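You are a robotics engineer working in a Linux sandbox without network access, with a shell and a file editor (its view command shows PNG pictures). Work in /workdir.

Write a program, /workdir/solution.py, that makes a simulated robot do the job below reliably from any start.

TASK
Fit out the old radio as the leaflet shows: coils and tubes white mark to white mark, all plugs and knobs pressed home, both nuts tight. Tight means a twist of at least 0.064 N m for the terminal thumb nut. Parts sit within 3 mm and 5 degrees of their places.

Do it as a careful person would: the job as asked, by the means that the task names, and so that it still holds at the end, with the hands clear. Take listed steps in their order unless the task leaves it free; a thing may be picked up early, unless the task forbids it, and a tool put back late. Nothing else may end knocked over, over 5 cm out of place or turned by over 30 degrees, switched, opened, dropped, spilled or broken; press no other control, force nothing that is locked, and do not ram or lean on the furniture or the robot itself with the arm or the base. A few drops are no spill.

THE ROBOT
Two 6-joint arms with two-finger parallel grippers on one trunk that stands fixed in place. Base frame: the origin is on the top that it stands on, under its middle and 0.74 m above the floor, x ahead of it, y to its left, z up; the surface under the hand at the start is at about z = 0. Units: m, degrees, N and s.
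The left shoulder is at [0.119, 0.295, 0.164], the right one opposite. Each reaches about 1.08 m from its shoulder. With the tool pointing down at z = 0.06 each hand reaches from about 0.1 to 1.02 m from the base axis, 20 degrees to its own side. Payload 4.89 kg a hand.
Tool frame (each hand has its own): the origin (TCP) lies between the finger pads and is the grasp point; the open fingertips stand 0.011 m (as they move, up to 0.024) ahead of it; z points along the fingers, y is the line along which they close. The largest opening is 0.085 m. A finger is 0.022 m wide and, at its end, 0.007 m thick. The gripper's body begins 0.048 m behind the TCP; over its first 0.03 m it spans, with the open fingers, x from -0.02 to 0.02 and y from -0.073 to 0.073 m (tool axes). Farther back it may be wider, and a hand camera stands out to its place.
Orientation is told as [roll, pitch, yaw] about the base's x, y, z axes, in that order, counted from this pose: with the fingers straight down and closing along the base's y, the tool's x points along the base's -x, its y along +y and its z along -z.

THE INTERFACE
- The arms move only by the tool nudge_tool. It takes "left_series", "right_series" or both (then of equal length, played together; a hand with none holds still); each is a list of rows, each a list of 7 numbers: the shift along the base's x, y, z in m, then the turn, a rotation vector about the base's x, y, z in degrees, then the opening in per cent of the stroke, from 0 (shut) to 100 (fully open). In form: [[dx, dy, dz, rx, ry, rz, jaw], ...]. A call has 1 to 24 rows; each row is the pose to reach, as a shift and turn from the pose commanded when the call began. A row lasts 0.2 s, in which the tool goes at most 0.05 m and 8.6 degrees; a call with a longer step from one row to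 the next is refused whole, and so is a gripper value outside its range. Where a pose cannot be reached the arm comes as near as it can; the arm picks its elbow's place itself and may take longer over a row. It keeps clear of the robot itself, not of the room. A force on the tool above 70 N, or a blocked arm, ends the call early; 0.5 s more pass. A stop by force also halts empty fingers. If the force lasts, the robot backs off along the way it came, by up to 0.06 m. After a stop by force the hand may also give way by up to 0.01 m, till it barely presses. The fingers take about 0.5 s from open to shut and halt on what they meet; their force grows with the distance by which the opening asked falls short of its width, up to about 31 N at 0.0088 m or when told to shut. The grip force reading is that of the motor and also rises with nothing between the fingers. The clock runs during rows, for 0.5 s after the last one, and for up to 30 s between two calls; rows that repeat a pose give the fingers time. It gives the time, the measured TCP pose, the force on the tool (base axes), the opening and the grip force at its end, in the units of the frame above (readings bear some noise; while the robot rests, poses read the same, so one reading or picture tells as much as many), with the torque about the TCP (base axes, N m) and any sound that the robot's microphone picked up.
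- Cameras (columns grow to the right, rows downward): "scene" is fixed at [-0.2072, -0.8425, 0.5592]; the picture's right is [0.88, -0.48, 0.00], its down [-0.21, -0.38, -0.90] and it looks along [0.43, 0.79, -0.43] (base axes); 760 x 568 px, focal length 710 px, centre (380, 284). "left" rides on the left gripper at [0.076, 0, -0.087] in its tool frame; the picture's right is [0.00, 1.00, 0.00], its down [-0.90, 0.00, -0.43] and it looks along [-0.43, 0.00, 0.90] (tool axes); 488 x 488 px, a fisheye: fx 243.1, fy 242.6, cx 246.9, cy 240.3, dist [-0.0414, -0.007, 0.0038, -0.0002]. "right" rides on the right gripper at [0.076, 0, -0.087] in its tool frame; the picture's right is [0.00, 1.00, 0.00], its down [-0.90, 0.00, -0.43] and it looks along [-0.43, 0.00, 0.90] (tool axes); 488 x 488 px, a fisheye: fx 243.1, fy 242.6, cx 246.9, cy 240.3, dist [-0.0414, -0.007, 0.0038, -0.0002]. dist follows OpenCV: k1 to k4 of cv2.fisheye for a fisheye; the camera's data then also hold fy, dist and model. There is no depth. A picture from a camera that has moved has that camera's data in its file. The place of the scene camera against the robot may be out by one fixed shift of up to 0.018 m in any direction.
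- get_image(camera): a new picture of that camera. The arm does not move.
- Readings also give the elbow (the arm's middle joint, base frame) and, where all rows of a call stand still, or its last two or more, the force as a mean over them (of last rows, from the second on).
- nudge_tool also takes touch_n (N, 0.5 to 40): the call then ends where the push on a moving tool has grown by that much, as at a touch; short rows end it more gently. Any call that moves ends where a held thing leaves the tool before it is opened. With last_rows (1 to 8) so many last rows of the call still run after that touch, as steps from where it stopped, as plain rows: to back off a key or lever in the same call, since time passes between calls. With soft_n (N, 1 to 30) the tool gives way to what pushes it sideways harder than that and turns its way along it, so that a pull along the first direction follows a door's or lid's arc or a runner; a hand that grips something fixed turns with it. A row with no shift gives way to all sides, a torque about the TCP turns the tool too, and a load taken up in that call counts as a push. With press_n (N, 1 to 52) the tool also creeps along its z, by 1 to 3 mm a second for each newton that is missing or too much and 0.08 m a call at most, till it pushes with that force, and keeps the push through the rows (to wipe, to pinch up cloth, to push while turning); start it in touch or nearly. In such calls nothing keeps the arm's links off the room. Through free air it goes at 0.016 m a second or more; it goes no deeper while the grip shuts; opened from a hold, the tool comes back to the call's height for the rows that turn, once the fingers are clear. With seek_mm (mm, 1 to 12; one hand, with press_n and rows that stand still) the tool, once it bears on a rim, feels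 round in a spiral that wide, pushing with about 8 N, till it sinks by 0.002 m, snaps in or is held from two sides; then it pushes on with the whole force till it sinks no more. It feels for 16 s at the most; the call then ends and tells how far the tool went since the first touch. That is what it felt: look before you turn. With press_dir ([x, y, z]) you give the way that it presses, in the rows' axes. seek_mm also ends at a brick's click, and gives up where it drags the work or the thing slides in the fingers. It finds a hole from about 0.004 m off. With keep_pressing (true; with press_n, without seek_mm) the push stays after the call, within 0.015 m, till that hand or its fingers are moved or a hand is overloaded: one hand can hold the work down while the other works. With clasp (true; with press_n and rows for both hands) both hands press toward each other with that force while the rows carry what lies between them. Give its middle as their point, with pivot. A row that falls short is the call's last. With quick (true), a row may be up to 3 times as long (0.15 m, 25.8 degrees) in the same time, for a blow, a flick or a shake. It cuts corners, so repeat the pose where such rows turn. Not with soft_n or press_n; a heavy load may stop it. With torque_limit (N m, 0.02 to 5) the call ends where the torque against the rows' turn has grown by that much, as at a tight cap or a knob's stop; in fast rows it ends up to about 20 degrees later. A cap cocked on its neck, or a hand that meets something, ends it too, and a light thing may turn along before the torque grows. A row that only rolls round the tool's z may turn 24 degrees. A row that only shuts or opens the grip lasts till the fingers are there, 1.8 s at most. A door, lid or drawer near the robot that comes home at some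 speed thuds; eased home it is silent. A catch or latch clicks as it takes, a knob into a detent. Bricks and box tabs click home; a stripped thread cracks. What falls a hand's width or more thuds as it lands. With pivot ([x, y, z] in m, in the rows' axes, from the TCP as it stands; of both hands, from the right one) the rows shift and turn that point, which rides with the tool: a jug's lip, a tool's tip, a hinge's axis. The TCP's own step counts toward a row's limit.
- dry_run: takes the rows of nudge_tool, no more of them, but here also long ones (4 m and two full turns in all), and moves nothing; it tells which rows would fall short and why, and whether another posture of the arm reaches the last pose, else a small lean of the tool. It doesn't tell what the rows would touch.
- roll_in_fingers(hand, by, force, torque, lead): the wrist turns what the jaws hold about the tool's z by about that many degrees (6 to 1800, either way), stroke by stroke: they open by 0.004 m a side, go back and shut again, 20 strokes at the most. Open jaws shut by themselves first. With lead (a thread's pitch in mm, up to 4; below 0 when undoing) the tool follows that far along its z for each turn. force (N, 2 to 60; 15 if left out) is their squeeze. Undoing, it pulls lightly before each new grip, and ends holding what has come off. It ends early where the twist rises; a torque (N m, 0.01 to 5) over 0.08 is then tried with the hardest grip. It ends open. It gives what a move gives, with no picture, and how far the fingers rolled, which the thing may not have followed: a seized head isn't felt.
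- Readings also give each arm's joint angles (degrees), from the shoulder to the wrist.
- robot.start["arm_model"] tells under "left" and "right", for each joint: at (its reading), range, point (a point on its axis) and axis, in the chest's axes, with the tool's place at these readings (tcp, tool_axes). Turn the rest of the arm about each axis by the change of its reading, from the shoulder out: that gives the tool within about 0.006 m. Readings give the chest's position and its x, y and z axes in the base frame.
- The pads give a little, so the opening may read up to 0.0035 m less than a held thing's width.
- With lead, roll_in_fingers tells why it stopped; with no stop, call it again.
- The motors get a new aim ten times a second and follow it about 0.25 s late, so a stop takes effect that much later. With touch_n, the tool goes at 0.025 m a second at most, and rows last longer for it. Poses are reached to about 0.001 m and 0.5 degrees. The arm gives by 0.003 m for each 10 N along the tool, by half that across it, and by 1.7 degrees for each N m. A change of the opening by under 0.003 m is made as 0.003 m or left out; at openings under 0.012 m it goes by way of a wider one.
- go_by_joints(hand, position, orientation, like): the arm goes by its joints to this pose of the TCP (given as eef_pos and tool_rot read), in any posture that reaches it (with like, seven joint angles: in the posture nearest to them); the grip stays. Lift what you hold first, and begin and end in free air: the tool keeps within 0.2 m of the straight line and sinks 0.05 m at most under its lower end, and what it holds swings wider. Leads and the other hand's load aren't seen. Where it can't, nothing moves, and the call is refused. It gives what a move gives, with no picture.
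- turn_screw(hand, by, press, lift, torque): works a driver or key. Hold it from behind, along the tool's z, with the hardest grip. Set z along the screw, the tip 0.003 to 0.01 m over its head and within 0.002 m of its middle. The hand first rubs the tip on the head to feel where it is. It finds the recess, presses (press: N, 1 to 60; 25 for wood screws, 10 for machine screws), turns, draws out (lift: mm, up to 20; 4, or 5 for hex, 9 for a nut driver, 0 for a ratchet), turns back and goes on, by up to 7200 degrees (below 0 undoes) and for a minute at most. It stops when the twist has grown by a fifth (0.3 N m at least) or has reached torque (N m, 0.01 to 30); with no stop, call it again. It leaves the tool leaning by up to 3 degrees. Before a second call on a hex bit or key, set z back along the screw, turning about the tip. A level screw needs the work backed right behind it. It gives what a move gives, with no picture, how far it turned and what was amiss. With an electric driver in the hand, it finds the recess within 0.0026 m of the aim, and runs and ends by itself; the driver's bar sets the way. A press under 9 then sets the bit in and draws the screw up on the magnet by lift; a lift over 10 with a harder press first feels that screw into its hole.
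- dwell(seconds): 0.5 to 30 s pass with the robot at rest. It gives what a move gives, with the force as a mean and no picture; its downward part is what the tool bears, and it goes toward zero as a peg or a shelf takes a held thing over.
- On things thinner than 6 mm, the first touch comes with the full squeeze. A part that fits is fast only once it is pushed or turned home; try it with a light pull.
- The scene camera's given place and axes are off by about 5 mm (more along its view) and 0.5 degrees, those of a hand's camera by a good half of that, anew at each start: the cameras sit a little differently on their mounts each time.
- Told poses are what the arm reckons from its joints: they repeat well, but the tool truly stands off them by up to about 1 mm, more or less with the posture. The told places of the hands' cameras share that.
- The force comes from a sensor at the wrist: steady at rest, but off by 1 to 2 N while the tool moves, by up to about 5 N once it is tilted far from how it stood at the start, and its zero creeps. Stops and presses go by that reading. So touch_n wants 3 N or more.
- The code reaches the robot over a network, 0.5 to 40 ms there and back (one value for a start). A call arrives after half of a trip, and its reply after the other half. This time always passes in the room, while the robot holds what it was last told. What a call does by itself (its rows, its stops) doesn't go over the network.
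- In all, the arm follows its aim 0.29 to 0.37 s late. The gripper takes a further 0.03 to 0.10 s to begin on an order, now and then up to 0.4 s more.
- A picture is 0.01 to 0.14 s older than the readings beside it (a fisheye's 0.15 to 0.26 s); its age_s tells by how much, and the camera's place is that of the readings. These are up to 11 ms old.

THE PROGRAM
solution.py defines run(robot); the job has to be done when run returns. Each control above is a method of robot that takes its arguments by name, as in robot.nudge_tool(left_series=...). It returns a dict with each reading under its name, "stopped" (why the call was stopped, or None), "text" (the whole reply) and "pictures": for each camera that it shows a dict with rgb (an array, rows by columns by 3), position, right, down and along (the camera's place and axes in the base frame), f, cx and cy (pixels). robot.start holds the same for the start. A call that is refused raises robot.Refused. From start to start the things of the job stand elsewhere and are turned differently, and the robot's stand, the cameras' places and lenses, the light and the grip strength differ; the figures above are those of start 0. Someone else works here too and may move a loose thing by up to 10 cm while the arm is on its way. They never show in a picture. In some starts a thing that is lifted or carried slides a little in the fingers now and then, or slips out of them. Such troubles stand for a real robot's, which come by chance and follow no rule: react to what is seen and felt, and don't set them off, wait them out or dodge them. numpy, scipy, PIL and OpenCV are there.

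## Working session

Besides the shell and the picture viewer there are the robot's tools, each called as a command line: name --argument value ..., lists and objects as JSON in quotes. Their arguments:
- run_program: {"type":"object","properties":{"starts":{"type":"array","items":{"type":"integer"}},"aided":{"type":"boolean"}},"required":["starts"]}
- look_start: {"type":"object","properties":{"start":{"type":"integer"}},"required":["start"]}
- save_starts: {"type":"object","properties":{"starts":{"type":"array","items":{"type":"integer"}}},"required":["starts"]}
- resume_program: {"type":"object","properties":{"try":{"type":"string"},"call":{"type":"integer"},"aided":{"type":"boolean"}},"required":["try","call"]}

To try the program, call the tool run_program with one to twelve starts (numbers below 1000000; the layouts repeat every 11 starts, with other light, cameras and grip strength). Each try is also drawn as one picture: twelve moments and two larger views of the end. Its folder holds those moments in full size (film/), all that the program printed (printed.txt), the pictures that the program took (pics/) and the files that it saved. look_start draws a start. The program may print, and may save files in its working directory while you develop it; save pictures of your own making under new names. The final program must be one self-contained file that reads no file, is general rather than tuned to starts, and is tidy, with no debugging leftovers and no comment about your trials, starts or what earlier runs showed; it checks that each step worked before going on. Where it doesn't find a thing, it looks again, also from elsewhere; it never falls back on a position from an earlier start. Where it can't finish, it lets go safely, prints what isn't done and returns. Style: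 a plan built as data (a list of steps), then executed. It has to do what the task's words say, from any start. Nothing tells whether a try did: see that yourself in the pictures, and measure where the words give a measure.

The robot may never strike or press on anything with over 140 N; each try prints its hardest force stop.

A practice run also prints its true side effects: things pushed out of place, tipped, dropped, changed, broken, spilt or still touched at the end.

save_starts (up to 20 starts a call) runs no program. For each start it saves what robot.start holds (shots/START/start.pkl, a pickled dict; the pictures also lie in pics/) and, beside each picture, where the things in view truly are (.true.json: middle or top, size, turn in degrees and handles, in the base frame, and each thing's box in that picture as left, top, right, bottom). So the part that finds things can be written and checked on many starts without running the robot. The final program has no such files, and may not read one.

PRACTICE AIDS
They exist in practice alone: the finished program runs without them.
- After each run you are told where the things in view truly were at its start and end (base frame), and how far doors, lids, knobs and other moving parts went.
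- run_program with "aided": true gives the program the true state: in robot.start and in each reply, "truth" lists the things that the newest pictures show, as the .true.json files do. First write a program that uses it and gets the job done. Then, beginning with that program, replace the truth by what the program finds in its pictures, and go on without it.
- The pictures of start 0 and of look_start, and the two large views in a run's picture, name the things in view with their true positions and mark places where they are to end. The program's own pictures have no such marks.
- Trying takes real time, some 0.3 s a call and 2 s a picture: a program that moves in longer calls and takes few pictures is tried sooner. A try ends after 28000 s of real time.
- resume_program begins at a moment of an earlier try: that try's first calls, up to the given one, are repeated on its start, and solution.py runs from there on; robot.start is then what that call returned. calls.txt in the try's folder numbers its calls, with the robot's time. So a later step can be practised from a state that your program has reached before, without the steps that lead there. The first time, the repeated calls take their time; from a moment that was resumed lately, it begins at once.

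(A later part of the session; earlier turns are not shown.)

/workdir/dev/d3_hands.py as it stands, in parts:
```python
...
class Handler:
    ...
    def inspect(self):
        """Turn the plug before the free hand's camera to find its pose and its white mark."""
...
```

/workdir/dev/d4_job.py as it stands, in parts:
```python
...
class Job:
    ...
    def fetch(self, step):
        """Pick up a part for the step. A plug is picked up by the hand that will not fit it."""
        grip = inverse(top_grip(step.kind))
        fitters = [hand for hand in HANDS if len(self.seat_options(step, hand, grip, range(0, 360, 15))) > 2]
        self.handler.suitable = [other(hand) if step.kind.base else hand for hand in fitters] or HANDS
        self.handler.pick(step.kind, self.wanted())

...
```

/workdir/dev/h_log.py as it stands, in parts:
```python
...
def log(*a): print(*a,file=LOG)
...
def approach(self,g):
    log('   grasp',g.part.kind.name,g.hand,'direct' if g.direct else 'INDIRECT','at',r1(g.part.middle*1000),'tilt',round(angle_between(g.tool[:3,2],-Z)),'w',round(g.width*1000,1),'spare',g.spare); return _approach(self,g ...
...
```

```bash
cd /workdir/runs; cat > /workdir/dev/lg.sh <<'E'
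#!/bin/bash
# lg.sh run from to
awk -v a=$2 -v b=$3 '/^[0-9]+ /{n=$1} n>=a&&n<=b' /workdir/runs/$1/log.txt | grep -v -E 'look.rest|inspect.spin|inspect.look' | sed -e 's/approach.approach/approach/; s/fetch.pick/pick/; s/STOP stopped in row/STOP/; s/(\(left\|right\) hand)//; s/the force on the tool changed by as much as was asked.*/touch/; s/; the commanded pose is now th[a-z ]*//; s/head pan, tilt: [^]]*]//' | cut -c1-${4:-250}
E
chmod +x /workdir/dev/lg.sh; grep -n -E '^!!|=====' 012_start29/log.txt | head -6; /workdir/dev/lg.sh 012_start29 185 235 330
```

```text
1:===== green coil in socket 1 wall 0
113:===== red coil in socket 3 wall 398
175:===== detector tube in socket 4 wall 572
242:!! detector tube in socket 4: it is not home
305:!! detector tube in socket 4: it was not found
368:!! detector tube in socket 4: it was not found
189 inspect.glide r t=240.4 [330.7, -61.4, 280.1] [-0.1, -43.8, 91.3] F [-1.1, -0.8, 0.9] g 85.1 0.2    
   fit inspect sup 0.67 d [0.1, 0.7, -1.0] [0.7, -0.7, 0.0] cam [0.18, 0.07, 0.23, -0.01, -0.01, 0.03]
   fit inspect sup 0.65 d [0.1, -0.1, -0.1] [-0.1, -0.0, -3.7] cam [-0.04, 0.02, 0.57, -0.0, 0.0, -0.01]
   hold left detector tube fit [0.1, -0.8, 66.5] axis [-0.013, 0.012, -1.0] x -72.3
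190 fit.travel.make_way.drive r t=242.9 [372.7, -229.4, 389.1] [0.1, -0.2, 86.2] F [-0.2, 0.4, -0.4] g 85.1 0.1    
191 fit.travel.drive l t=248.4 [282.5, -75.8, 215.9] [-7.9, -2.2, -43.3] F [-0.2, 0.1, -0.7] g 35.3 24.8    
192 fit.travel.drive l t=250.4 [261.1, -110.3, 162.5] [1.1, -0.8, -82.3] F [-0.8, -0.9, -0.5] g 35.3 24.3    
194 fit.look IMG left
   fit fit.refit_radio sup 0.73 d [0.1, -0.2, 0.1] [-0.0, -0.0, -0.0] cam 
   home tool [261.3, -110.3, 107.6]
195 fit.push.settle.glide l t=252.4 [261.3, -110.1, 125.6] [1.1, -0.8, -82.3] F [-0.8, -1.1, 0.5] g 35.3 24.3    
196 fit.push.feel l t=254.1 [261.6, -110.5, 119.6] [0.7, -0.7, -82.3] F [0.1, -0.6, -0.2] g 35.3 24.3 {'touch_n': 5} STOP 6 : touch
197 fit.push.press.rest l t=262.2 [262.9, -114.1, 111.0] [3.0, -0.2, -84.3] F [-0.6, 0.0, 0.3] g 35.3 24.8 {'press_n': 26, 'press_dir': [0, 0, -1], 'seek_mm': 3} STOP 8 : it sank and bears again, or is held from two sides: [0.0015, -0.0034, -0.0085]
198 fit.push.press l t=263.0 [263.0, -114.1, 111.0] [2.9, -0.2, -84.3] F [-0.9, 0.9, -0.2] g 35.3 25.0    
199 fit.push.let_go.grip.rest l t=264.5 [263.0, -114.2, 111.0] [2.9, -0.2, -84.3] F [-1.1, 0.2, -0.1] g 45.6 0.0    
200 fit.push.glide l t=265.9 [262.8, -114.3, 177.0] [3.0, -0.2, -84.3] F [-0.6, -0.7, -0.3] g 45.6 0.1    
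201 fit.push.press_top.glide l t=266.8 [261.0, -111.1, 186.8] [0.1, -0.2, -84.2] F [-0.9, -0.6, -0.4] g 45.6 0.0    
202 fit.push.press_top.grip.rest l t=268.2 [261.2, -111.1, 186.4] [0.0, -0.1, -84.2] F [-0.6, -0.3, -0.3] g 0.0 20.4    
203 fit.push.press_top.feel l t=271.1 [261.4, -111.2, 161.0] [0.0, -0.1, -84.2] F [-0.6, -0.4, -0.3] g 0.0 20.0 {'touch_n': 5} STOP 12 : touch
204 fit.push.press_top.press.rest l t=273.4 [263.3, -112.8, 160.4] [0.5, -0.6, -84.3] F [-1.2, -0.2, 32.7] g 0.0 14.3 {'press_n': 34, 'press_dir': [0, 0, -1]}   
205 fit.push.press_top.press l t=274.2 [261.7, -111.6, 160.5] [0.0, 0.0, -84.2] F [-0.2, -0.7, 5.0] g 0.0 19.9    
206 fit.push.press_top.glide l t=275.2 [261.1, -110.5, 184.3] [0.0, 0.1, -84.2] F [-0.9, -0.3, -0.6] g 0.0 20.6    
!! detector tube in socket 4: it is not home
207 pick.search.watch.travel.drive r t=278.8 [511.9, -49.4, 284.7] [-0.1, 0.1, 0.0] F [0.2, 0.5, -0.3] g 85.1 0.0    
209 pick.search.watch.look IMG right
210 pick.search.watch.travel.make_way.drive r t=281.6 [521.6, -203.1, 347.3] [0.1, 0.0, -16.0] F [0.6, 0.9, -0.3] g 85.1 0.0    
211 pick.search.watch.travel.drive l t=284.9 [531.5, 51.1, 282.8] [-0.1, 0.2, 0.1] F [-0.8, -0.8, -0.8] g 85.1 0.0    
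213 pick.search.watch.look IMG left
214 pick.search.watch.travel.drive l t=293.6 [496.1, 380.7, 282.8] [-0.2, 0.0, 0.0] F [-0.3, -0.9, -1.0] g 85.1 0.0    
216 pick.search.watch.look IMG left
217 pick.search.watch.travel.drive l t=296.5 [315.7, 360.2, 283.2] [-0.1, 0.0, 0.0] F [-0.3, -0.4, -0.4] g 85.1 0.1    
219 pick.search.watch.look IMG left
220 pick.search.watch.travel.drive l t=299.7 [215.3, 150.5, 283.1] [0.0, 0.0, 0.0] F [-0.4, -0.7, -0.6] g 85.1 0.1    
222 pick.search.watch.look IMG left
223 pick.search.watch.travel.drive l t=302.8 [455.4, 100.4, 282.9] [0.0, 0.3, 0.0] F [-1.1, -0.2, -0.3] g 85.1 0.2    
225 pick.search.watch.look IMG left
226 pick.search.watch.travel.drive r t=305.8 [496.2, -380.7, 285.0] [0.0, -0.1, -0.2] F [0.7, 0.5, -0.2] g 85.1 0.0    
228 pick.search.watch.look IMG right
229 pick.search.watch.travel.drive r t=308.8 [315.6, -359.8, 285.3] [-0.1, -0.2, -0.2] F [0.5, 0.8, -0.1] g 85.1 0.1    
231 pick.search.watch.look IMG right
232 pick.search.watch.travel.drive r t=311.9 [215.8, -149.9, 284.5] [-0.1, -0.2, -0.2] F [0.6, 0.2, -0.6] g 85.1 0.0    
234 pick.search.watch.look IMG right
235 pick.search.watch.travel.make_way.drive l t=314.7 [521.0, 202.6, 344.5] [0.1, 0.1, 13.6] F [-0.6, -0.7, -0.7] g 85.1 0.0    
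```

```bash
cd /workdir/runs; awk '/===== amplifier tube in socket 2/,0' 012_start30/log.txt | head -1; n=$(awk '/===== amplifier tube in socket 2/{getline;getline;print $1;exit}' 012_start30/log.txt); /workdir/dev/lg.sh 012_start30 $((n+38)) $((n+66)) 300; echo; /workdir/dev/lg.sh 012_start32 44 75
```

```text
===== amplifier tube in socket 2 wall 805
276 inspect.glide l t=376.7 [330.1, 64.0, 279.8] [0.1, -44.3, -90.6] F [-0.5, -2.4, 0.6] g 85.3 0.1    
   fit inspect sup 0.69 d [0.1, -0.0, 0.2] [-0.2, -1.0, -0.0] cam [0.19, 0.24, -0.57, -0.02, -0.0, 0.01]
   fit inspect sup 0.68 d [0.0, -0.1, -0.0] [-0.2, -0.0, 1.3] cam [0.24, 0.25, -0.4, -0.02, -0.01, 0.03]
   hold right amplifier tube fit [-0.1, 0.0, 65.1] axis [-0.02, -0.003, -1.0] x -77.3
277 fit.travel.make_way.drive l t=379.2 [371.7, 229.4, 389.4] [0.2, -0.3, -85.9] F [0.5, 0.0, 0.0] g 85.3 0.0    
278 fit.travel.drive r t=383.7 [228.4, 10.3, 161.3] [-0.3, -1.2, -16.9] F [0.1, 0.5, 0.0] g 35.1 31.2    
280 fit.look IMG right
   fit fit.refit_radio sup 0.63 d [0.0, 0.1, -0.1] [-0.0, -0.0, 0.1] cam 
   home tool [228.2, 10.0, 105.7]
281 fit.push.settle.glide r t=385.7 [228.6, 10.2, 123.8] [-0.2, -1.2, -16.5] F [-0.2, 0.8, 0.9] g 35.1 31.2    
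282 fit.push.settle.glide r t=386.5 [228.6, 10.1, 123.8] [-0.3, -1.2, -16.5] F [-0.6, 0.6, 1.0] g 35.1 31.8    
283 fit.push.feel r t=388.3 [228.0, 9.8, 118.1] [-0.3, -1.2, -16.5] F [-0.1, -0.7, 2.3] g 35.1 32.0 {'touch_n': 5} STOP 6 : touch
284 fit.push.press.rest r t=395.5 [232.4, 10.9, 110.5] [-1.3, 0.7, -15.2] F [-0.2, 0.2, 0.5] g 35.1 31.3 {'press_n': 26, 'press_dir': [0, 0, -1], 'seek_mm': 3} STOP 8 : it sank and bears again, or is held from two sides; the commanded pose is now t  the right tool went since the first touch: [0.0042
285 fit.push.press r t=396.4 [232.4, 10.9, 110.5] [-1.3, 0.7, -15.2] F [-0.6, -0.4, -0.3] g 35.1 32.0    
286 fit.push.let_go.grip.rest r t=397.6 [232.4, 10.9, 110.5] [-1.3, 0.7, -15.2] F [0.0, 0.1, -0.1] g 45.5 0.1    
287 fit.push.glide r t=399.1 [232.4, 11.1, 176.3] [-1.2, 0.7, -15.2] F [-0.2, 0.8, 0.0] g 45.5 0.1    
288 fit.push.press_top.glide r t=399.9 [229.5, 9.2, 185.2] [-0.3, 0.1, -15.2] F [0.3, -0.1, -0.6] g 45.5 0.0    
289 fit.push.press_top.grip.rest r t=401.8 [229.5, 9.2, 185.2] [-0.3, 0.1, -15.2] F [-0.1, -0.3, -0.8] g 0.0 25.0    
290 fit.push.press_top.feel r t=404.5 [229.8, 10.0, 160.8] [-0.3, 0.1, -15.2] F [0.7, 0.4, 0.6] g 0.0 25.1 {'touch_n': 5} STOP 11 : touch
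291 fit.push.press_top.press.rest r t=406.8 [231.5, 11.9, 160.1] [0.5, -0.3, -15.3] F [-0.8, -0.8, 35.1] g 0.0 22.1 {'press_n': 34, 'press_dir': [0, 0, -1]}   
292 fit.push.press_top.press r t=407.6 [229.4, 9.7, 160.3] [-0.2, 0.1, -15.2] F [-0.8, 0.1, 3.7] g 0.0 24.8    
293 fit.push.press_top.glide r t=408.7 [230.0, 9.1, 184.7] [-0.1, 0.0, -15.3] F [0.2, -0.5, -1.2] g 0.0 25.1    
!! amplifier tube in socket 2: it is not home
   grasp amplifier tube left direct at [199.4, 144.4, 16.6] tilt 2 w 30.2 spare 0.016
294 pick.approach.travel.make_way.drive r t=411.4 [419.7, -57.9, 346.0] [0.1, 0.3, -37.0] F [-0.1, 0.9, -1.1] g 0.0 24.7    
295 pick.approach.travel.drive l t=417.1 [172.3, 119.8, 91.1] [0.2, -2.0, 42.8] F [0.2, 0.6, 0.7] g 46.1 0.2    
297 pick.approach.look IMG left
   fit pick.approach.confirm.fit_resting sup 0.66 d [-0.1, 0.1, -0.6] [-0.6, 0.1, 0.0] cam 
298 pick.settle.glide l t=420.0 [171.9, 119.9, 71.4] [0.2, -2.0, 42.3] F [0.4, 0.0, 1.0] g 46.1 0.0    
299 pick.settle.glide l t=420.9 [172.3, 118.9, 71.4] [0.2, -2.0, 42.3] F [0.7, 0.5, 0.8] g 46.1 0.0    
300 pick.feel l t=423.5 [172.8, 120.3, 26.3] [-0.2, -2.3, 41.8] F [0.0, 0.0, 0.9] g 46.1 0.0 {'touch_n': 6}   
301 pick.shut.grip.rest l t=425.2 [172.7, 120.3, 26.3] [-0.2, -2.3, 41.8] F [0.0, 0.0, 1.1] g 30.4 32.0    
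   hold left amplifier tube hand over [10.6, -0.0, 10.9] axis [-1.0, 0.0, 0.005] x -180.0
302 pick.glide l t=426.8 [172.9, 120.5, 90.8] [-0.2, -2.3, 41.8] F [0.6, 0.4, -0.2] g 30.4 31.7    
303 hand_over.travel.drive l t=431.5 [330.0, -0.0, 215.5] [0.5, -45.3, -90.3] F [-0.5, -1.8, 0.2] g 30.4 31.8    

45 survey.calibrate.look IMG left
46 survey.calibrate.spin l t=53.9 [311.4, -27.5, 139.7] [0.0, -0.1, 90.0] F [0.2, -0.4, 0.0] g 85.1 0.1    
48 survey.calibrate.look IMG left
   fit survey.calibrate sup 0.76 d [0.2, -1.2, -0.0] [-0.1, 0.0, 0.1] cam [-0.6, -0.72, -2.38, 0.11, 0.37, -0.09]
   grasp green coil left direct at [132.7, 129.7, 16.8] tilt 2 w 31.5 spare 0.016
49 pick.approach.travel.drive l t=66.6 [110.0, 120.2, 91.7] [-0.1, -2.1, 23.4] F [0.4, -0.4, -0.4] g 47.2 0.1    
51 pick.approach.look IMG left
   fit pick.approach.confirm.fit_resting sup 0.67 d [-0.1, -1.0, -0.7] [-0.8, -0.0, -0.0] cam 
52 pick.settle.glide l t=68.5 [109.7, 121.4, 72.1] [0.0, -2.0, 22.5] F [0.1, -0.7, 0.1] g 47.2 0.1    
53 pick.settle.glide l t=69.3 [110.1, 119.9, 70.8] [0.0, -2.1, 22.5] F [0.1, -0.5, 0.1] g 47.2 0.0    
54 pick.feel l t=71.7 [111.1, 122.1, 27.6] [0.0, -2.0, 22.5] F [0.3, 0.3, 0.3] g 47.2 0.1 {'touch_n': 6}   
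55 pick.shut.grip.rest l t=73.2 [111.1, 122.1, 27.7] [0.0, -2.0, 22.5] F [0.1, 0.2, 0.4] g 31.7 44.8    
   hold left green coil hand over [11.1, -0.0, 11.8] axis [-1.0, -0.0, 0.001] x -180.0
56 pick.glide l t=74.8 [111.1, 122.2, 92.0] [0.2, -1.7, 22.5] F [-0.1, -0.4, -1.2] g 31.7 45.4    
57 hand_over.travel.drive l t=79.0 [329.9, 1.1, 216.5] [-0.1, -45.0, -89.8] F [0.2, 0.4, 0.5] g 31.7 44.6    
58 hand_over.travel.drive r t=81.5 [329.8, -101.3, 301.9] [0.1, -45.0, 89.7] F [-0.1, -0.5, -2.6] g 58.1 0.1    
60 hand_over.look IMG left
62 hand_over.look IMG right
   fit hand_over.refit sup 0.28 d [-0.6, 0.4, -1.1] [0.6, 1.0, 0.0] cam 
63 hand_over.glide r t=84.3 [330.3, -78.6, 280.6] [0.5, -44.5, 90.0] F [0.2, -0.3, -3.1] g 58.1 0.1    
64 hand_over.feel r t=87.3 [330.2, -36.0, 237.8] [0.5, -44.4, 90.0] F [-0.2, -0.2, -2.1] g 58.1 0.1 {'touch_n': 7}   
65 hand_over.shut.grip.rest r t=89.0 [329.9, -37.0, 239.5] [0.5, -44.4, 90.0] F [-0.8, -2.8, 1.7] g 0.0 34.9    
66 hand_over.shut.grip.rest r t=90.6 [330.0, -36.6, 238.2] [0.5, -44.3, 89.9] F [-0.1, -0.1, -3.1] g 57.8 0.1    
67 hand_over.glide r t=92.2 [331.0, -99.5, 302.0] [0.5, -44.4, 89.9] F [-0.6, -0.1, -2.9] g 57.8 0.0    
!! green coil in socket 1: the other hand missed it
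68 hand_over.travel.make_way.drive r t=94.5 [372.3, -228.4, 389.3] [0.0, -0.4, 95.6] F [-0.4, 0.4, 0.5] g 57.8 0.0    
69 hand_over.travel.drive l t=95.8 [330.1, 1.6, 217.0] [0.1, -44.8, -90.1] F [0.7, 0.4, 0.5] g 31.7 44.5    
70 hand_over.travel.drive r t=98.0 [329.9, -101.5, 302.0] [-0.1, -45.0, 90.2] F [0.4, 0.2, -2.6] g 57.8 0.0    
72 hand_over.look IMG left
74 hand_over.look IMG right
   fit hand_over.refit sup 0.29 d [-0.3, -0.1, -0.3] [0.3, -0.7, -0.0] cam 
75 hand_over.glide r t=100.8 [331.0, -80.2, 279.4] [0.2, -45.7, 90.0] F [0.0, -0.4, -2.4] g 57.8 0.1    
```

```bash
cd /workdir; ls; ls dev runs | head -100; cat mk.sh; wc -l dev/*.py
```

```text
__pycache__
dev
mk.sh
pics
runs
shots
solution.py
start0
dev:
CAL.pkl
G6.pkl
Pradio.pkl
SC.pkl
a_core.py
b_motion.py
ba.py
base0.py
c1_vision.py
c2_shapes.py
c3_kinds.py
c4_chart.py
camlib.py
d1_grips.py
d2_scene.py
d3_hands.py
d4_job.py
dv.py
e1.py
e2.py
e3.py
e4.py
e5.py
e6.py
ed.py
fake.py
h_log.py
in_det.pkl
in_red.pkl
k6.py
lg.sh
mont.py
o1.txt
o2.txt
pushes.py
refine.py
sv.py
t1.py
t2.py
t3.py
t4.py
t5.py
t6.py
t7.py
t8.py
t_blk.py
t_cov.py
t_dbg.py
t_dry.py
t_dry2.py
t_grasp.py
t_job.py
t_lay.py
t_plug.py
t_plug2.py
t_post.py
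t_radio.py
t_small.py
x_truth.py
x_util.py

runs:
002_start1
003_start0
004_start0
005_start6
006_start6
007_start6
008_start6
009_start11
009_start12
010_start13
010_start14
010_start15
010_start16
010_start17
010_start18
010_start19
010_start20
010_start21
011_start0
011_start1
011_start3
011_start7
011_start8
011_start9
012_start22
012_start23
012_start24
012_start25
012_start26
012_start27
012_start28
012_start29
012_start30
012_start31
012_start32
#!/bin/bash
# usage: mk.sh [experiment.py]
cd /workdir
python3 - "$@" <<'PY'
import glob,os,sys
fs=sorted(glob.glob('dev/[a-d]_*.py')+glob.glob('dev/[a-d][0-9]_*.py'),key=lambda f:os.path.basename(f).replace('_','0'))
if len(sys.argv)>1: fs+=['dev/x_util.py']+['dev/'+a for a in sys.argv[1:]]
open('solution.py','w').write(''.join(open(f).read() for f in fs))
PY
python3 -m py_compile solution.py && wc -l solution.py
   227 dev/a_core.py
   314 dev/b_motion.py
    87 dev/ba.py
    41 dev/base0.py
   165 dev/c1_vision.py
   125 dev/c2_shapes.py
   102 dev/c3_kinds.py
   126 dev/c4_chart.py
    35 dev/camlib.py
    86 dev/d1_grips.py
   202 dev/d2_scene.py
   236 dev/d3_hands.py
   205 dev/d4_job.py
    27 dev/dv.py
    21 dev/e1.py
    55 dev/e2.py
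    67 dev/e3.py
    47 dev/e4.py
    33 dev/e5.py
    43 dev/e6.py
     2 dev/ed.py
    29 dev/fake.py
    66 dev/h_log.py
     5 dev/k6.py
    15 dev/mont.py
    15 dev/pushes.py
    41 dev/refine.py
    15 dev/sv.py
     8 dev/t1.py
    35 dev/t2.py
    37 dev/t3.py
     8 dev/t4.py
    14 dev/t5.py
    10 dev/t6.py
    19 dev/t7.py
    13 dev/t8.py
     9 dev/t_blk.py
    24 dev/t_cov.py
    10 dev/t_dbg.py
    25 dev/t_dry.py
    18 dev/t_dry2.py
    15 dev/t_grasp.py
    40 dev/t_job.py
    11 dev/t_lay.py
    30 dev/t_plug.py
    22 dev/t_plug2.py
    18 dev/t_post.py
    38 dev/t_radio.py
    24 dev/t_small.py
    21 dev/x_truth.py
    39 dev/x_util.py
  2920 total
```

```bash
cd /workdir; cat dev/a_core.py dev/b_motion.py
```

```text
import copy
import itertools
from dataclasses import dataclass, replace

import cv2
import numpy as np
from scipy import ndimage
from scipy.spatial.transform import Rotation

# ---------------------------------------------------------------------------------------------
# Geometry helpers (metres and degrees; a pose is a 4 x 4 matrix)
# ---------------------------------------------------------------------------------------------

MM = 0.001
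X, Y, Z = np.eye(3)
DOWN = np.diag([-1.0, 1.0, -1.0])
HANDS = ("left", "right")


class Trouble(Exception):
    """A step did not work as planned."""


def other(hand):
    return "left" if hand == "right" else "right"


def norm(v):
    return np.linalg.norm(v, axis=-1)


def unit(v):
    v = np.asarray(v, float)
    return v / np.maximum(norm(v), 1e-12)[..., None]


def wrap(angle):
    return (angle + 180.0) % 360.0 - 180.0


def heading(v):
    return float(np.degrees(np.arctan2(v[1], v[0])))


def angle_between(a, b):
    return float(np.degrees(np.arccos(np.clip(unit(a) @ unit(b), -1, 1))))


def turn(vector):
    return Rotation.from_rotvec(vector, degrees=True).as_matrix()


def turn_vector(matrix):
    return Rotation.from_matrix(matrix).as_rotvec(degrees=True)


def pose(position=(0, 0, 0), axes=None):
    result = np.eye(4)
    result[:3, 3] = position
    if axes is not None:
        result[:3, :3] = axes
    return result


def frame(position, z, x):
    """The pose whose z axis is z and whose x axis lies nearest to x."""
    z = unit(z)
    y = unit(np.cross(z, x))
    return pose(position, np.column_stack([np.cross(y, z), y, z]))


def inverse(t):
    return pose(-t[:3, :3].T @ t[:3, 3], t[:3, :3].T)


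def apply(t, points):
    return np.asarray(points, float) @ t[:3, :3].T + t[:3, 3]


def shifted(t, shift):
    return pose(t[:3, 3] + shift, t[:3, :3])


def spun(t, angle):
    """The pose turned about its own z axis."""
    return t @ pose(axes=turn(Z * angle))


def backed(t, distance):
    """The pose drawn back along its own z axis."""
    return t @ pose(-distance * Z)


def pointing_down(position, yaw=0.0):
    return pose(position, turn(Z * yaw) @ DOWN)


def blend(a, b, share):
    swing = turn_vector(b[:3, :3] @ a[:3, :3].T)
    return pose(a[:3, 3] + (b[:3, 3] - a[:3, 3]) * share, turn(swing * share) @ a[:3, :3])


def apart(a, b):
    """Distance and angle between two poses."""
    return norm(b[:3, 3] - a[:3, 3]), norm(turn_vector(b[:3, :3] @ a[:3, :3].T))


# ---------------------------------------------------------------------------------------------
# The arms: kinematics and a hull of balls
# ---------------------------------------------------------------------------------------------

STROKE = 0.085
CAMERA_MOUNT = frame((0.076, 0, -0.087), (-0.4286, 0, 0.9035), Y)


def finger_reach(gap):
    """How far the fingertips stand ahead of the TCP at an opening."""
    return np.interp(gap, [0.0, 0.02, 0.04, 0.06, 0.085], [0.024, 0.0238, 0.0222, 0.0187, 0.011])


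def hand_balls(gap):
    """Balls (x, y, z, radius) in the tool frame that cover the gripper and its camera."""
    tip, half = finger_reach(gap), gap / 2
    balls = [(0, 0, z, 0.040) for z in (-0.105, -0.135)]
    balls += [(0, 0, -0.072, 0.026), (0.081, 0, -0.098, 0.023), (0.05, 0, -0.11, 0.018)]
    for side in (-1, 1):
        balls += [(x, side * (half + 0.004), tip - back, 0.0042)
                  for x in (-0.0075, 0, 0.0075) for back in (0.004, 0.012, 0.02, 0.028)]
        balls += [(x, side * (half + 0.011), tip - 0.038, 0.011) for x in (-0.005, 0.005)]
        balls += [(0, side * (half + 0.013), tip - 0.055, 0.018),
                  (0, side * (0.032 + 0.5 * half), -0.07, 0.021),
                  (0, side * 0.03, -0.075, 0.024)]
    return np.array(balls)


class Arm:
    """A six-joint arm; the left one is the mirror image of the right one."""

    UPPER, FORE, OFFSET, WRIST, TOOL = 0.425, 0.392, 0.134, 0.1, 0.242

    def __init__(self, name, start):
        model = start["arm_model"][name]
        self.mirror = np.array([1.0, 1.0 if name == "right" else -1.0, 1.0])
        self.shoulder = (np.array(model["point"][0]) + start["chest position"]) * self.mirror
        self.limits = np.delete(np.array(model["range"]), 2, axis=0) + [1.0, -1.0]

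    def links(self, joints):
        """For rows of joint angles: points along the arm, its sideways axis and the tool's pose."""
        q = np.radians(np.atleast_2d(joints))[:, :, None]
        out = np.cos(q[:, 0]) * X + np.sin(q[:, 0]) * Y
        side = np.cross(Z, out)

        def leaning(angle):
            return np.sin(angle) * out + np.cos(angle) * Z

        pitch = q[:, 1] + q[:, 2] - q[:, 3]
        elbow = self.shoulder + self.UPPER * leaning(q[:, 1])
        wrist = elbow + self.FORE * leaning(q[:, 1] + q[:, 2])
        link = leaning(pitch + np.pi / 2)
        centre = wrist + self.OFFSET * side + self.WRIST * link
        z = np.cos(q[:, 4]) * side - np.sin(q[:, 4]) * leaning(pitch)
        x = -link * np.cos(q[:, 5]) - np.cross(z, link) * np.sin(q[:, 5])
        x, z = x * self.mirror, z * self.mirror
        tool = np.tile(np.eye(4), (len(q), 1, 1))
        tool[:, :3] = np.stack([x, np.cross(z, x), z, centre * self.mirror + self.TOOL * z], -1)
        points = [np.broadcast_to(self.shoulder, elbow.shape), elbow, wrist, centre]
        return [p * self.mirror for p in points], side * self.mirror, tool

    def tool(self, joints):
        return self.links(joints)[2][0]

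    def solve(self, tool):
        """The elbow-up joint angles that reach a pose, or None."""
        x, z, tcp = (tool[:3, i] * self.mirror for i in (0, 2, 3))
        centre = tcp - self.TOOL * z - self.shoulder
        radius = np.hypot(*centre[:2])
        if radius < self.OFFSET + 0.02:
            return None
        pan = np.arctan2(centre[1], centre[0]) - np.arcsin(self.OFFSET / radius)
        out, side = np.array([[np.cos(pan), np.sin(pan), 0], [-np.sin(pan), np.cos(pan), 0]])
        pitch = np.arctan2(-z @ out, -z[2])
        link = np.cos(pitch) * out - np.sin(pitch) * Z
        wrist = centre - self.WRIST * link
        ahead, up = wrist @ out, wrist[2]
        bend = (ahead ** 2 + up ** 2 - self.UPPER ** 2 - self.FORE ** 2) / (2 * self.UPPER * self.FORE)
        if abs(bend) > 0.97 or abs(z @ side) > 0.96:
            return None
        bend = np.arccos(bend)
        lift = np.arctan2(ahead, up) - np.arctan2(self.FORE * np.sin(bend),
                                                  self.UPPER + self.FORE * np.cos(bend))
        roll = np.arctan2(-x @ np.cross(z, link), -x @ link)
        joints = np.degrees([pan, lift, bend, lift + bend - pitch, np.arccos(z @ side), roll])
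        inside = np.all(joints >= self.limits[:, 0]) and np.all(joints <= self.limits[:, 1])
        return joints if inside else None

    def balls(self, joints, gap, load=None):
        """Hulls of the shoulder with the upper arm, of the forearm with the wrist, and of the hand."""
        (shoulder, elbow, wrist, centre), side, tool = self.links(joints)

        def rod(a, b, radius, count):
            share = np.linspace(0, 1, count)[None, :, None]
            points = a[:, None] * (1 - share) + b[:, None] * share
            return np.concatenate([points, np.full_like(points[..., :1], radius)], -1)

        bend = wrist + self.OFFSET * side
        along = tool[:, :3, 2]
        near = [rod(shoulder - 0.15 * Z, shoulder - 0.11 * Z, 0.076, 2),
                rod(shoulder - 0.07 * Z, shoulder + 0.02 * Z, 0.063, 4),
                rod(shoulder + 0.04 * side, shoulder + 0.158 * side, 0.063, 5),
                rod(shoulder + 0.138 * side, elbow + 0.138 * side, 0.053, 13),
                rod(elbow + 0.02 * side, elbow + 0.158 * side, 0.062, 5)]
        far = [rod(elbow + 0.007 * side, wrist + 0.007 * side, 0.042, 14),
               rod(wrist - 0.013 * side, bend, 0.044, 6),
               rod(bend - 0.2 * (centre - bend), centre, 0.044, 5),
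               rod(centre - 0.02 * along, centre + 0.09 * along, 0.044, 5)]
        local = hand_balls(gap) if load is None else np.vstack([hand_balls(gap), load])
        hand = np.empty((len(tool), len(local), 4))
        hand[..., :3] = local[:, :3] @ tool[:, :3, :3].transpose(0, 2, 1) + tool[:, None, :3, 3]
        hand[..., 3] = local[:, 3]
        return np.concatenate(near, 1), np.concatenate(far, 1), hand


def ball_gap(a, b):
    """The least gap between two sets of balls, for each row of the first."""
    squares = (a[..., :3] ** 2).sum(-1)[..., None] + (b[..., :3] ** 2).sum(-1)[..., None, :]
    squares -= 2 * a[..., :3] @ np.swapaxes(b[..., :3], -1, -2)
    return (np.sqrt(np.maximum(squares, 0)) - a[..., 3:] - b[..., None, :, 3]).min((-1, -2))


# ---------------------------------------------------------------------------------------------
# The room as obstacles
# ---------------------------------------------------------------------------------------------

@dataclass
class Solid:
    """A box, or with round=True a cylinder about z, given by its middle and half sizes."""
    place: np.ndarray
    half: tuple
    round: bool = False

    def distance(self, points):
        local = (points - self.place[:3, 3]) @ self.place[:3, :3]
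        if self.round:
            over = np.stack([norm(local[..., :2]) - self.half[0], abs(local[..., 2]) - self.half[2]], -1)
        else:
            over = abs(local) - self.half
        return norm(np.maximum(over, 0)) + np.minimum(over.max(-1), 0)


def moved(solids, place):
    copies = [copy.copy(solid) for solid in solids]
    for solid in copies:
        solid.place = place @ solid.place
    return copies


def solid_gap(solids, balls, enough=0.03):
    """For each row of balls: its least gap to the solids, counted up to `enough`."""
    gap = np.full(balls.shape[:-1], enough)
    x, y, z = np.moveaxis(balls[..., :3], -1, 0)
    for solid in solids:
        middle, span = solid.place[:3, 3], abs(solid.place[:3, :3]) @ solid.half + enough
        near = ((abs(z - middle[2]) < span[2] + balls[..., 3]) & (abs(x - middle[0]) < span[0] + balls[..., 3])
                & (abs(y - middle[1]) < span[1] + balls[..., 3]))
        if near.any():
            gap[near] = np.minimum(gap[near], solid.distance(balls[near][:, :3]) - balls[near][:, 3])
    return gap.min(-1)


TRUNK = [Solid(pose((0, 0, 0.05)), (0.05, 0.05, 0.05), True),
         Solid(pose((-0.01, 0, 0.1)), (0.095, 0.035, 0.035)),
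         Solid(frame((-0.125, 0, 0.61), (-0.25, 0, 0.97), X), (0.04, 0.04, 0.53), True)]


class Room:
    """What the arms have to keep clear of: walls and named groups of solids."""

    def __init__(self):
        self.left_wall, self.back_wall = 0.575, 0.66
        self.solids = {}

    def gap(self, balls, without=()):
        walls = np.minimum(self.left_wall - balls[..., 1], self.back_wall - balls[..., 0])
        solids = [s for name, group in self.solids.items() if name not in without for s in group]
        return np.minimum((walls - balls[..., 3]).min(-1), solid_gap(solids + TRUNK, balls))


# ---------------------------------------------------------------------------------------------
# Moving
# ---------------------------------------------------------------------------------------------

ROW_SHIFT, ROW_TURN, ROW_ROLL, CALL_ROWS = 0.045, 8.0, 20, 24
SELF_MARGIN = 0.02  # the robot stops by itself when its links come about this near each other
YIELD = 0.0004  # how far the arm gives for each newton
PARKING = [np.array([pan, lift, bend, lift + bend, 90.0, 0.0])
           for pan in range(-10, 120, 20) for lift, bend in ((0, 90), (0, 60), (-20, 100), (-5, 35))]
PARKING += [np.array([pan, -5, 35, 30, 90.0, 0.0]) for pan in (-40, -80, -120, -150)]


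class Body:
    """The two arms: what they read, where they may go, and the calls that move them."""

    def __init__(self, robot, room):
        self.robot, self.room, self.state = robot, room, robot.start
        self.arms = {hand: Arm(hand, robot.start) for hand in HANDS}
        self.aim = {hand: self.tool(hand) for hand in HANDS}
        self.jaw = {hand: self.gap(hand) for hand in HANDS}
        self.load = dict.fromkeys(HANDS)
        self.heard = ""

    def tool(self, hand):
        axes = Rotation.from_euler("xyz", self.state[hand + "_tool_rot"], degrees=True).as_matrix()
        return pose(self.state[hand + "_eef_pos"], axes @ DOWN)

    def joints(self, hand):
        return np.delete(self.state[hand + "_joint angles"], 2)

    def gap(self, hand):
        return self.state[hand + "_finger_gap"]

    def force(self, hand):
        return np.array(self.state[hand + "_force"])

    def hull(self, hand, joints=None, gap=None):
        """Balls over an arm and its load, or, with a gap, over the empty hand at that opening."""
        joints = self.joints(hand) if joints is None else joints
        if gap is not None:
            return self.arms[hand].balls(joints, gap)
        return self.arms[hand].balls(joints, max(self.gap(hand), self.jaw[hand]), self.load[hand])

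    def bare_hull(self):
        """Balls over both arms as they stand, without their loads."""
        return np.vstack([np.concatenate(self.hull(hand, gap=self.gap(hand)), 1)[0] for hand in HANDS])

    def clearance(self, hand, joints, gap=None, without=()):
        """For rows of joint angles: how far the arm keeps from the room, itself and the other shoulder."""
        near, far, tool = self.hull(hand, joints, gap)
        arm = np.minimum(self.room.gap(np.concatenate([near[:, 6:], far], 1)),
                         (far[..., 2] - far[..., 3]).min(-1))
        outer = np.concatenate([far[:, 10:], self.arms[hand].balls(joints, STROKE)[2]], 1)
        own = np.minimum(ball_gap(outer, near[:, :-7]), ball_gap(outer, self.hull(other(hand))[0][:, :6]))
        return np.minimum(np.minimum(arm - 0.008, own - SELF_MARGIN), self.room.gap(tool, without))

    def spacing(self, hand, joints, others=None, gap=None):
        """For rows of joint angles: how far the arm keeps from the other one."""
        return ball_gap(np.concatenate(self.hull(hand, joints, gap), 1),
                        np.concatenate(self.hull(other(hand), others), 1))

    def room_to_move(self, hand, joints):
        tool = self.hull(hand, joints)[2]
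        above = (tool[..., 2] - tool[..., 3]).min(-1)
        return np.minimum(np.minimum(self.clearance(hand, joints), above), self.spacing(hand, joints) - SELF_MARGIN)

    def track(self, hand, poses):
        """Joint angles along straight lines through the poses, or None where the arm cannot follow."""
        dense = list(poses[:1])
        for a, b in zip(poses, poses[1:]):
            shift, angle = apart(a, b)
            count = int(max(shift / 0.012, angle / 6)) + 1
            dense += [blend(a, b, (i + 1) / count) for i in range(count)]
        joints = [self.arms[hand].solve(p) for p in dense]
        if any(q is None for q in joints) or abs(np.diff(joints, axis=0)).max(initial=0) > 40:
            return None
        return np.array(joints)

    def leeway(self, hand, poses, gap=None, without=()):
        """How far the arm would keep from everything that stays put on its way through the poses."""
        joints = self.track(hand, poses)
        return -np.inf if joints is None else self.clearance(hand, joints, gap, without).min()

    def call(self, name, **arguments):
        try:
            self.state = getattr(self.robot, name)(**arguments)
        except self.robot.Refused as reason:
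            raise Trouble(f"{name} was refused: {reason}") from reason
        self.heard += str(self.state.get("heard") or "")
        return self.state["stopped"]

    def follow(self, hand, poses, **options):
        """Play poses as rows; returns why the motion was stopped, if it was."""
        for first in range(0, len(poses), CALL_ROWS):
            base, rows = self.aim[hand], []
            for target in poses[first:first + CALL_ROWS]:
                swing = turn_vector(target[:3, :3] @ base[:3, :3].T)
                opening = np.clip(100 * self.jaw[hand] / STROKE, 0, 100)
                rows.append([float(v) for v in (*(target[:3, 3] - base[:3, 3]), *swing, opening)])
            stopped = self.call("nudge_tool", **{hand + "_series": rows}, **options)
            off, swing = apart(self.tool(hand), target)
            astray = (off > 0.0025 or swing > 1.5) and norm(self.force(hand)) < 8
            self.aim[hand] = self.tool(hand) if stopped or astray else target
            if stopped:
                return stopped
            if astray and f"{hand} hand out of reach" in self.state["text"]:
                raise Trouble(f"the {hand} hand fell short of its aim")
        return None

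    def slide(self, hand, target, speed=0.1, **options):
        """A straight move; returns why it was stopped, if it was."""
        start = self.aim[hand]
        shift, angle = apart(start, target)
        count = int(max(shift / min(0.2 * speed, ROW_SHIFT), angle / ROW_TURN)) + 1
        return self.follow(hand, [blend(start, target, (i + 1) / count) for i in range(count)], **options)

    def glide(self, hand, target, speed=0.1):
        """A straight move that is expected to meet nothing."""
        stopped = self.slide(hand, target, speed)
        if stopped:
            raise Trouble(f"the {hand} hand was {stopped}")

    def settle(self, hand, target):
        """Go to a pose nearby and take out what is left of the arm's error."""
        self.glide(hand, target)
        error = target[:3, 3] - self.tool(hand)[:3, 3]
        if norm(error) > 0.0004:
            self.glide(hand, shifted(self.aim[hand], error))
        self.aim[hand] = self.tool(hand)

    def feel(self, hand, target, force=6, speed=0.025):
        """Go toward a pose till the hand touches something; returns how much of the way is left."""
        self.slide(hand, target, speed, touch_n=force)
        return (target[:3, 3] - self.tool(hand)[:3, 3]) @ target[:3, 2]

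    def press(self, hand, force, **options):
        """Press down, then ease off; returns the pose that the tool had under the push."""
        free = self.force(hand)[2]
        self.rest(hand, 8, press_n=force, press_dir=[0, 0, -1], **options)
        pressed = self.tool(hand)
        self.aim[hand] = shifted(pressed, -Z * YIELD * max(self.force(hand)[2] - free, 0))
        self.slide(hand, pressed)
        self.aim[hand] = self.tool(hand)
        return pressed

    def spin(self, hand, angle):
        """Roll the hand about its own axis."""
        count = int(abs(angle) / ROW_ROLL) + 1
        stopped = self.follow(hand, [spun(self.aim[hand], angle * (i + 1) / count) for i in range(count)])
        if stopped:
            raise Trouble(f"the {hand} hand was {stopped}")

    def rest(self, hand, rows=2, **options):
        return self.follow(hand, [self.aim[hand]] * rows, **options)

    def grip(self, hand, gap):
        self.jaw[hand] = gap
        self.rest(hand, 3)

    def route(self, hand, goal, margin=0.02):
        """Joint angles to pass through on a free way to the goal, or None."""
        arm, start = self.arms[hand], self.joints(hand)
        nodes = [start, goal]
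        for tool in arm.links(np.linspace(start, goal, 4))[2]:
            for back, rise in ((0.04, 0), (0, 0.05), (0, 0.12), (0.1, 0.05), (0, 0.22)):
                nodes.append(arm.solve(shifted(tool, rise * Z - back * tool[:3, 2])))
        for pan, (lift, bend) in itertools.product((-20, 5, 30, 55, 80), ((-15, 115), (10, 95), (0, 70), (-5, 35))):
            nodes += [np.array([pan, lift, bend, lift + bend, 90, end[5]]) for end in (start, goal)]
        nodes = np.array([q for q in nodes if q is not None])
        slack = self.room_to_move(hand, nodes)
        need = np.minimum(margin, slack - 0.002)
        keep = (slack > margin) | (np.arange(len(nodes)) < 2) | (slack > slack[:2].min() + 0.004)
        nodes, need = nodes[keep], need[keep]
        cost = norm((nodes[:, None] - nodes[None]) * [1, 1, 0.8, 0.4, 0.4, 0.2]) + 8
        checked = set()
        while True:
            total, before = np.full(len(nodes), np.inf), np.zeros(len(nodes), int)
            total[0] = 0
            for _ in range(5):
                ways = total[:, None] + cost
                better = ways.min(0) < total
                total[better], before[better] = ways.min(0)[better], ways.argmin(0)[better]
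            if np.isinf(total[1]):
                return None
            way = [1]
            while way[0] != 0:
                way.insert(0, before[way[0]])
            legs = [leg for leg in zip(way, way[1:]) if leg not in checked]
            if not legs:
                return nodes[way]
            i, j = legs[0]
            checked.add((i, j))
            count = int(norm((nodes[j] - nodes[i]) * [1, 1, 1, 0.5, 0.5, 0.2]) / 1.5) + 3
            steps = np.linspace(nodes[i], nodes[j], count)
            tcp = arm.links(steps)[2][:, :3, 3]
            allowed = np.minimum(need[i] + 0.2 * norm(tcp - tcp[0]), need[j] + 0.2 * norm(tcp - tcp[-1]))
            if np.any(self.room_to_move(hand, steps) < np.minimum(allowed, max(min(need[i], need[j]), 0.6 * margin))):
                cost[i, j] = np.inf

    def drive(self, hand, way):
        """Go through joint angles, starting and ending gently."""
        dense = np.vstack([np.linspace(a, b, 80) for a, b in zip(way, way[1:])])
        tools = self.arms[hand].links(dense)[2]
        spin = Rotation.from_matrix(tools[1:, :3, :3] @ tools[:-1, :3, :3].transpose(0, 2, 1)).magnitude()
        effort = np.max([norm(np.diff(tools[:, :3, 3], axis=0)) / ROW_SHIFT, np.degrees(spin) / ROW_TURN,
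                         abs(np.diff(dense, axis=0)).max(1) / 9], 0)
        effort = np.concatenate([[0], np.cumsum(effort)])
        count = int(effort[-1]) + 2
        pace = np.array([0.5] + [1.0] * (count - 1) + [0.5])
        marks = np.cumsum(pace) / pace.sum() * effort[-1]
        joints = np.column_stack([np.interp(marks, effort, column) for column in dense.T])
        stopped = self.follow(hand, list(self.arms[hand].links(joints)[2]))
        if stopped:
            raise Trouble(f"the {hand} arm was {stopped}")

    def make_way(self, hand, joints, enough):
        """Park the other arm so that this one has room at the given rows of joint angles."""
        idle = other(hand)
        present, now = self.spacing(hand, joints).min(), self.joints(idle)
        if present > enough:
            return
        spots = [np.append(spot[:5], now[5]) for spot in PARKING]
        spots = [(min(self.spacing(hand, joints, spot).min(), enough + 0.01), spot) for spot in spots
                 if self.room_to_move(idle, spot)[0] > 0.003]
        for space, spot in sorted(spots, key=lambda s: norm(s[1] - now) - 5000 * s[0]):
            way = self.route(idle, spot) if space > present + 0.003 else None
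            if way is not None:
                self.drive(idle, way)
                return

    def park(self, hand):
        """Take a hand up and to its own side."""
        for spot in sorted(PARKING, key=lambda spot: abs(spot[0] - 15)):
            spot = np.append(spot[:5], self.joints(hand)[5])
            way = self.route(hand, spot) if self.room_to_move(hand, spot)[0] > 0.015 else None
            if way is not None:
                return self.drive(hand, way)

    def travel(self, hand, target, then=(), alone=True):
        """A planned move through free air.

        With `alone`, the other arm first makes way for it and for the poses that are to follow.
        """
        needed = self.track(hand, [target, *then])
        if needed is None or self.clearance(hand, needed[0])[0] < -0.003:
            raise Trouble(f"the {hand} hand cannot reach {target[:3, 3].round(3)}")
        whole = np.vstack([np.linspace(self.joints(hand), needed[0], 15), needed])
        for keep_free, enough, margin in ((needed, 0.06, 0.02), (whole, 0.08, 0.02), (whole, 0.2, 0.007)):
            if alone:
                self.make_way(hand, keep_free, enough)
            way = self.route(hand, needed[0], margin) if self.spacing(hand, needed).min() > 0.015 * alone else None
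            if way is not None:
                return self.drive(hand, way)
        raise Trouble(f"the {hand} arm finds no free way to {target[:3, 3].round(3)}")
```

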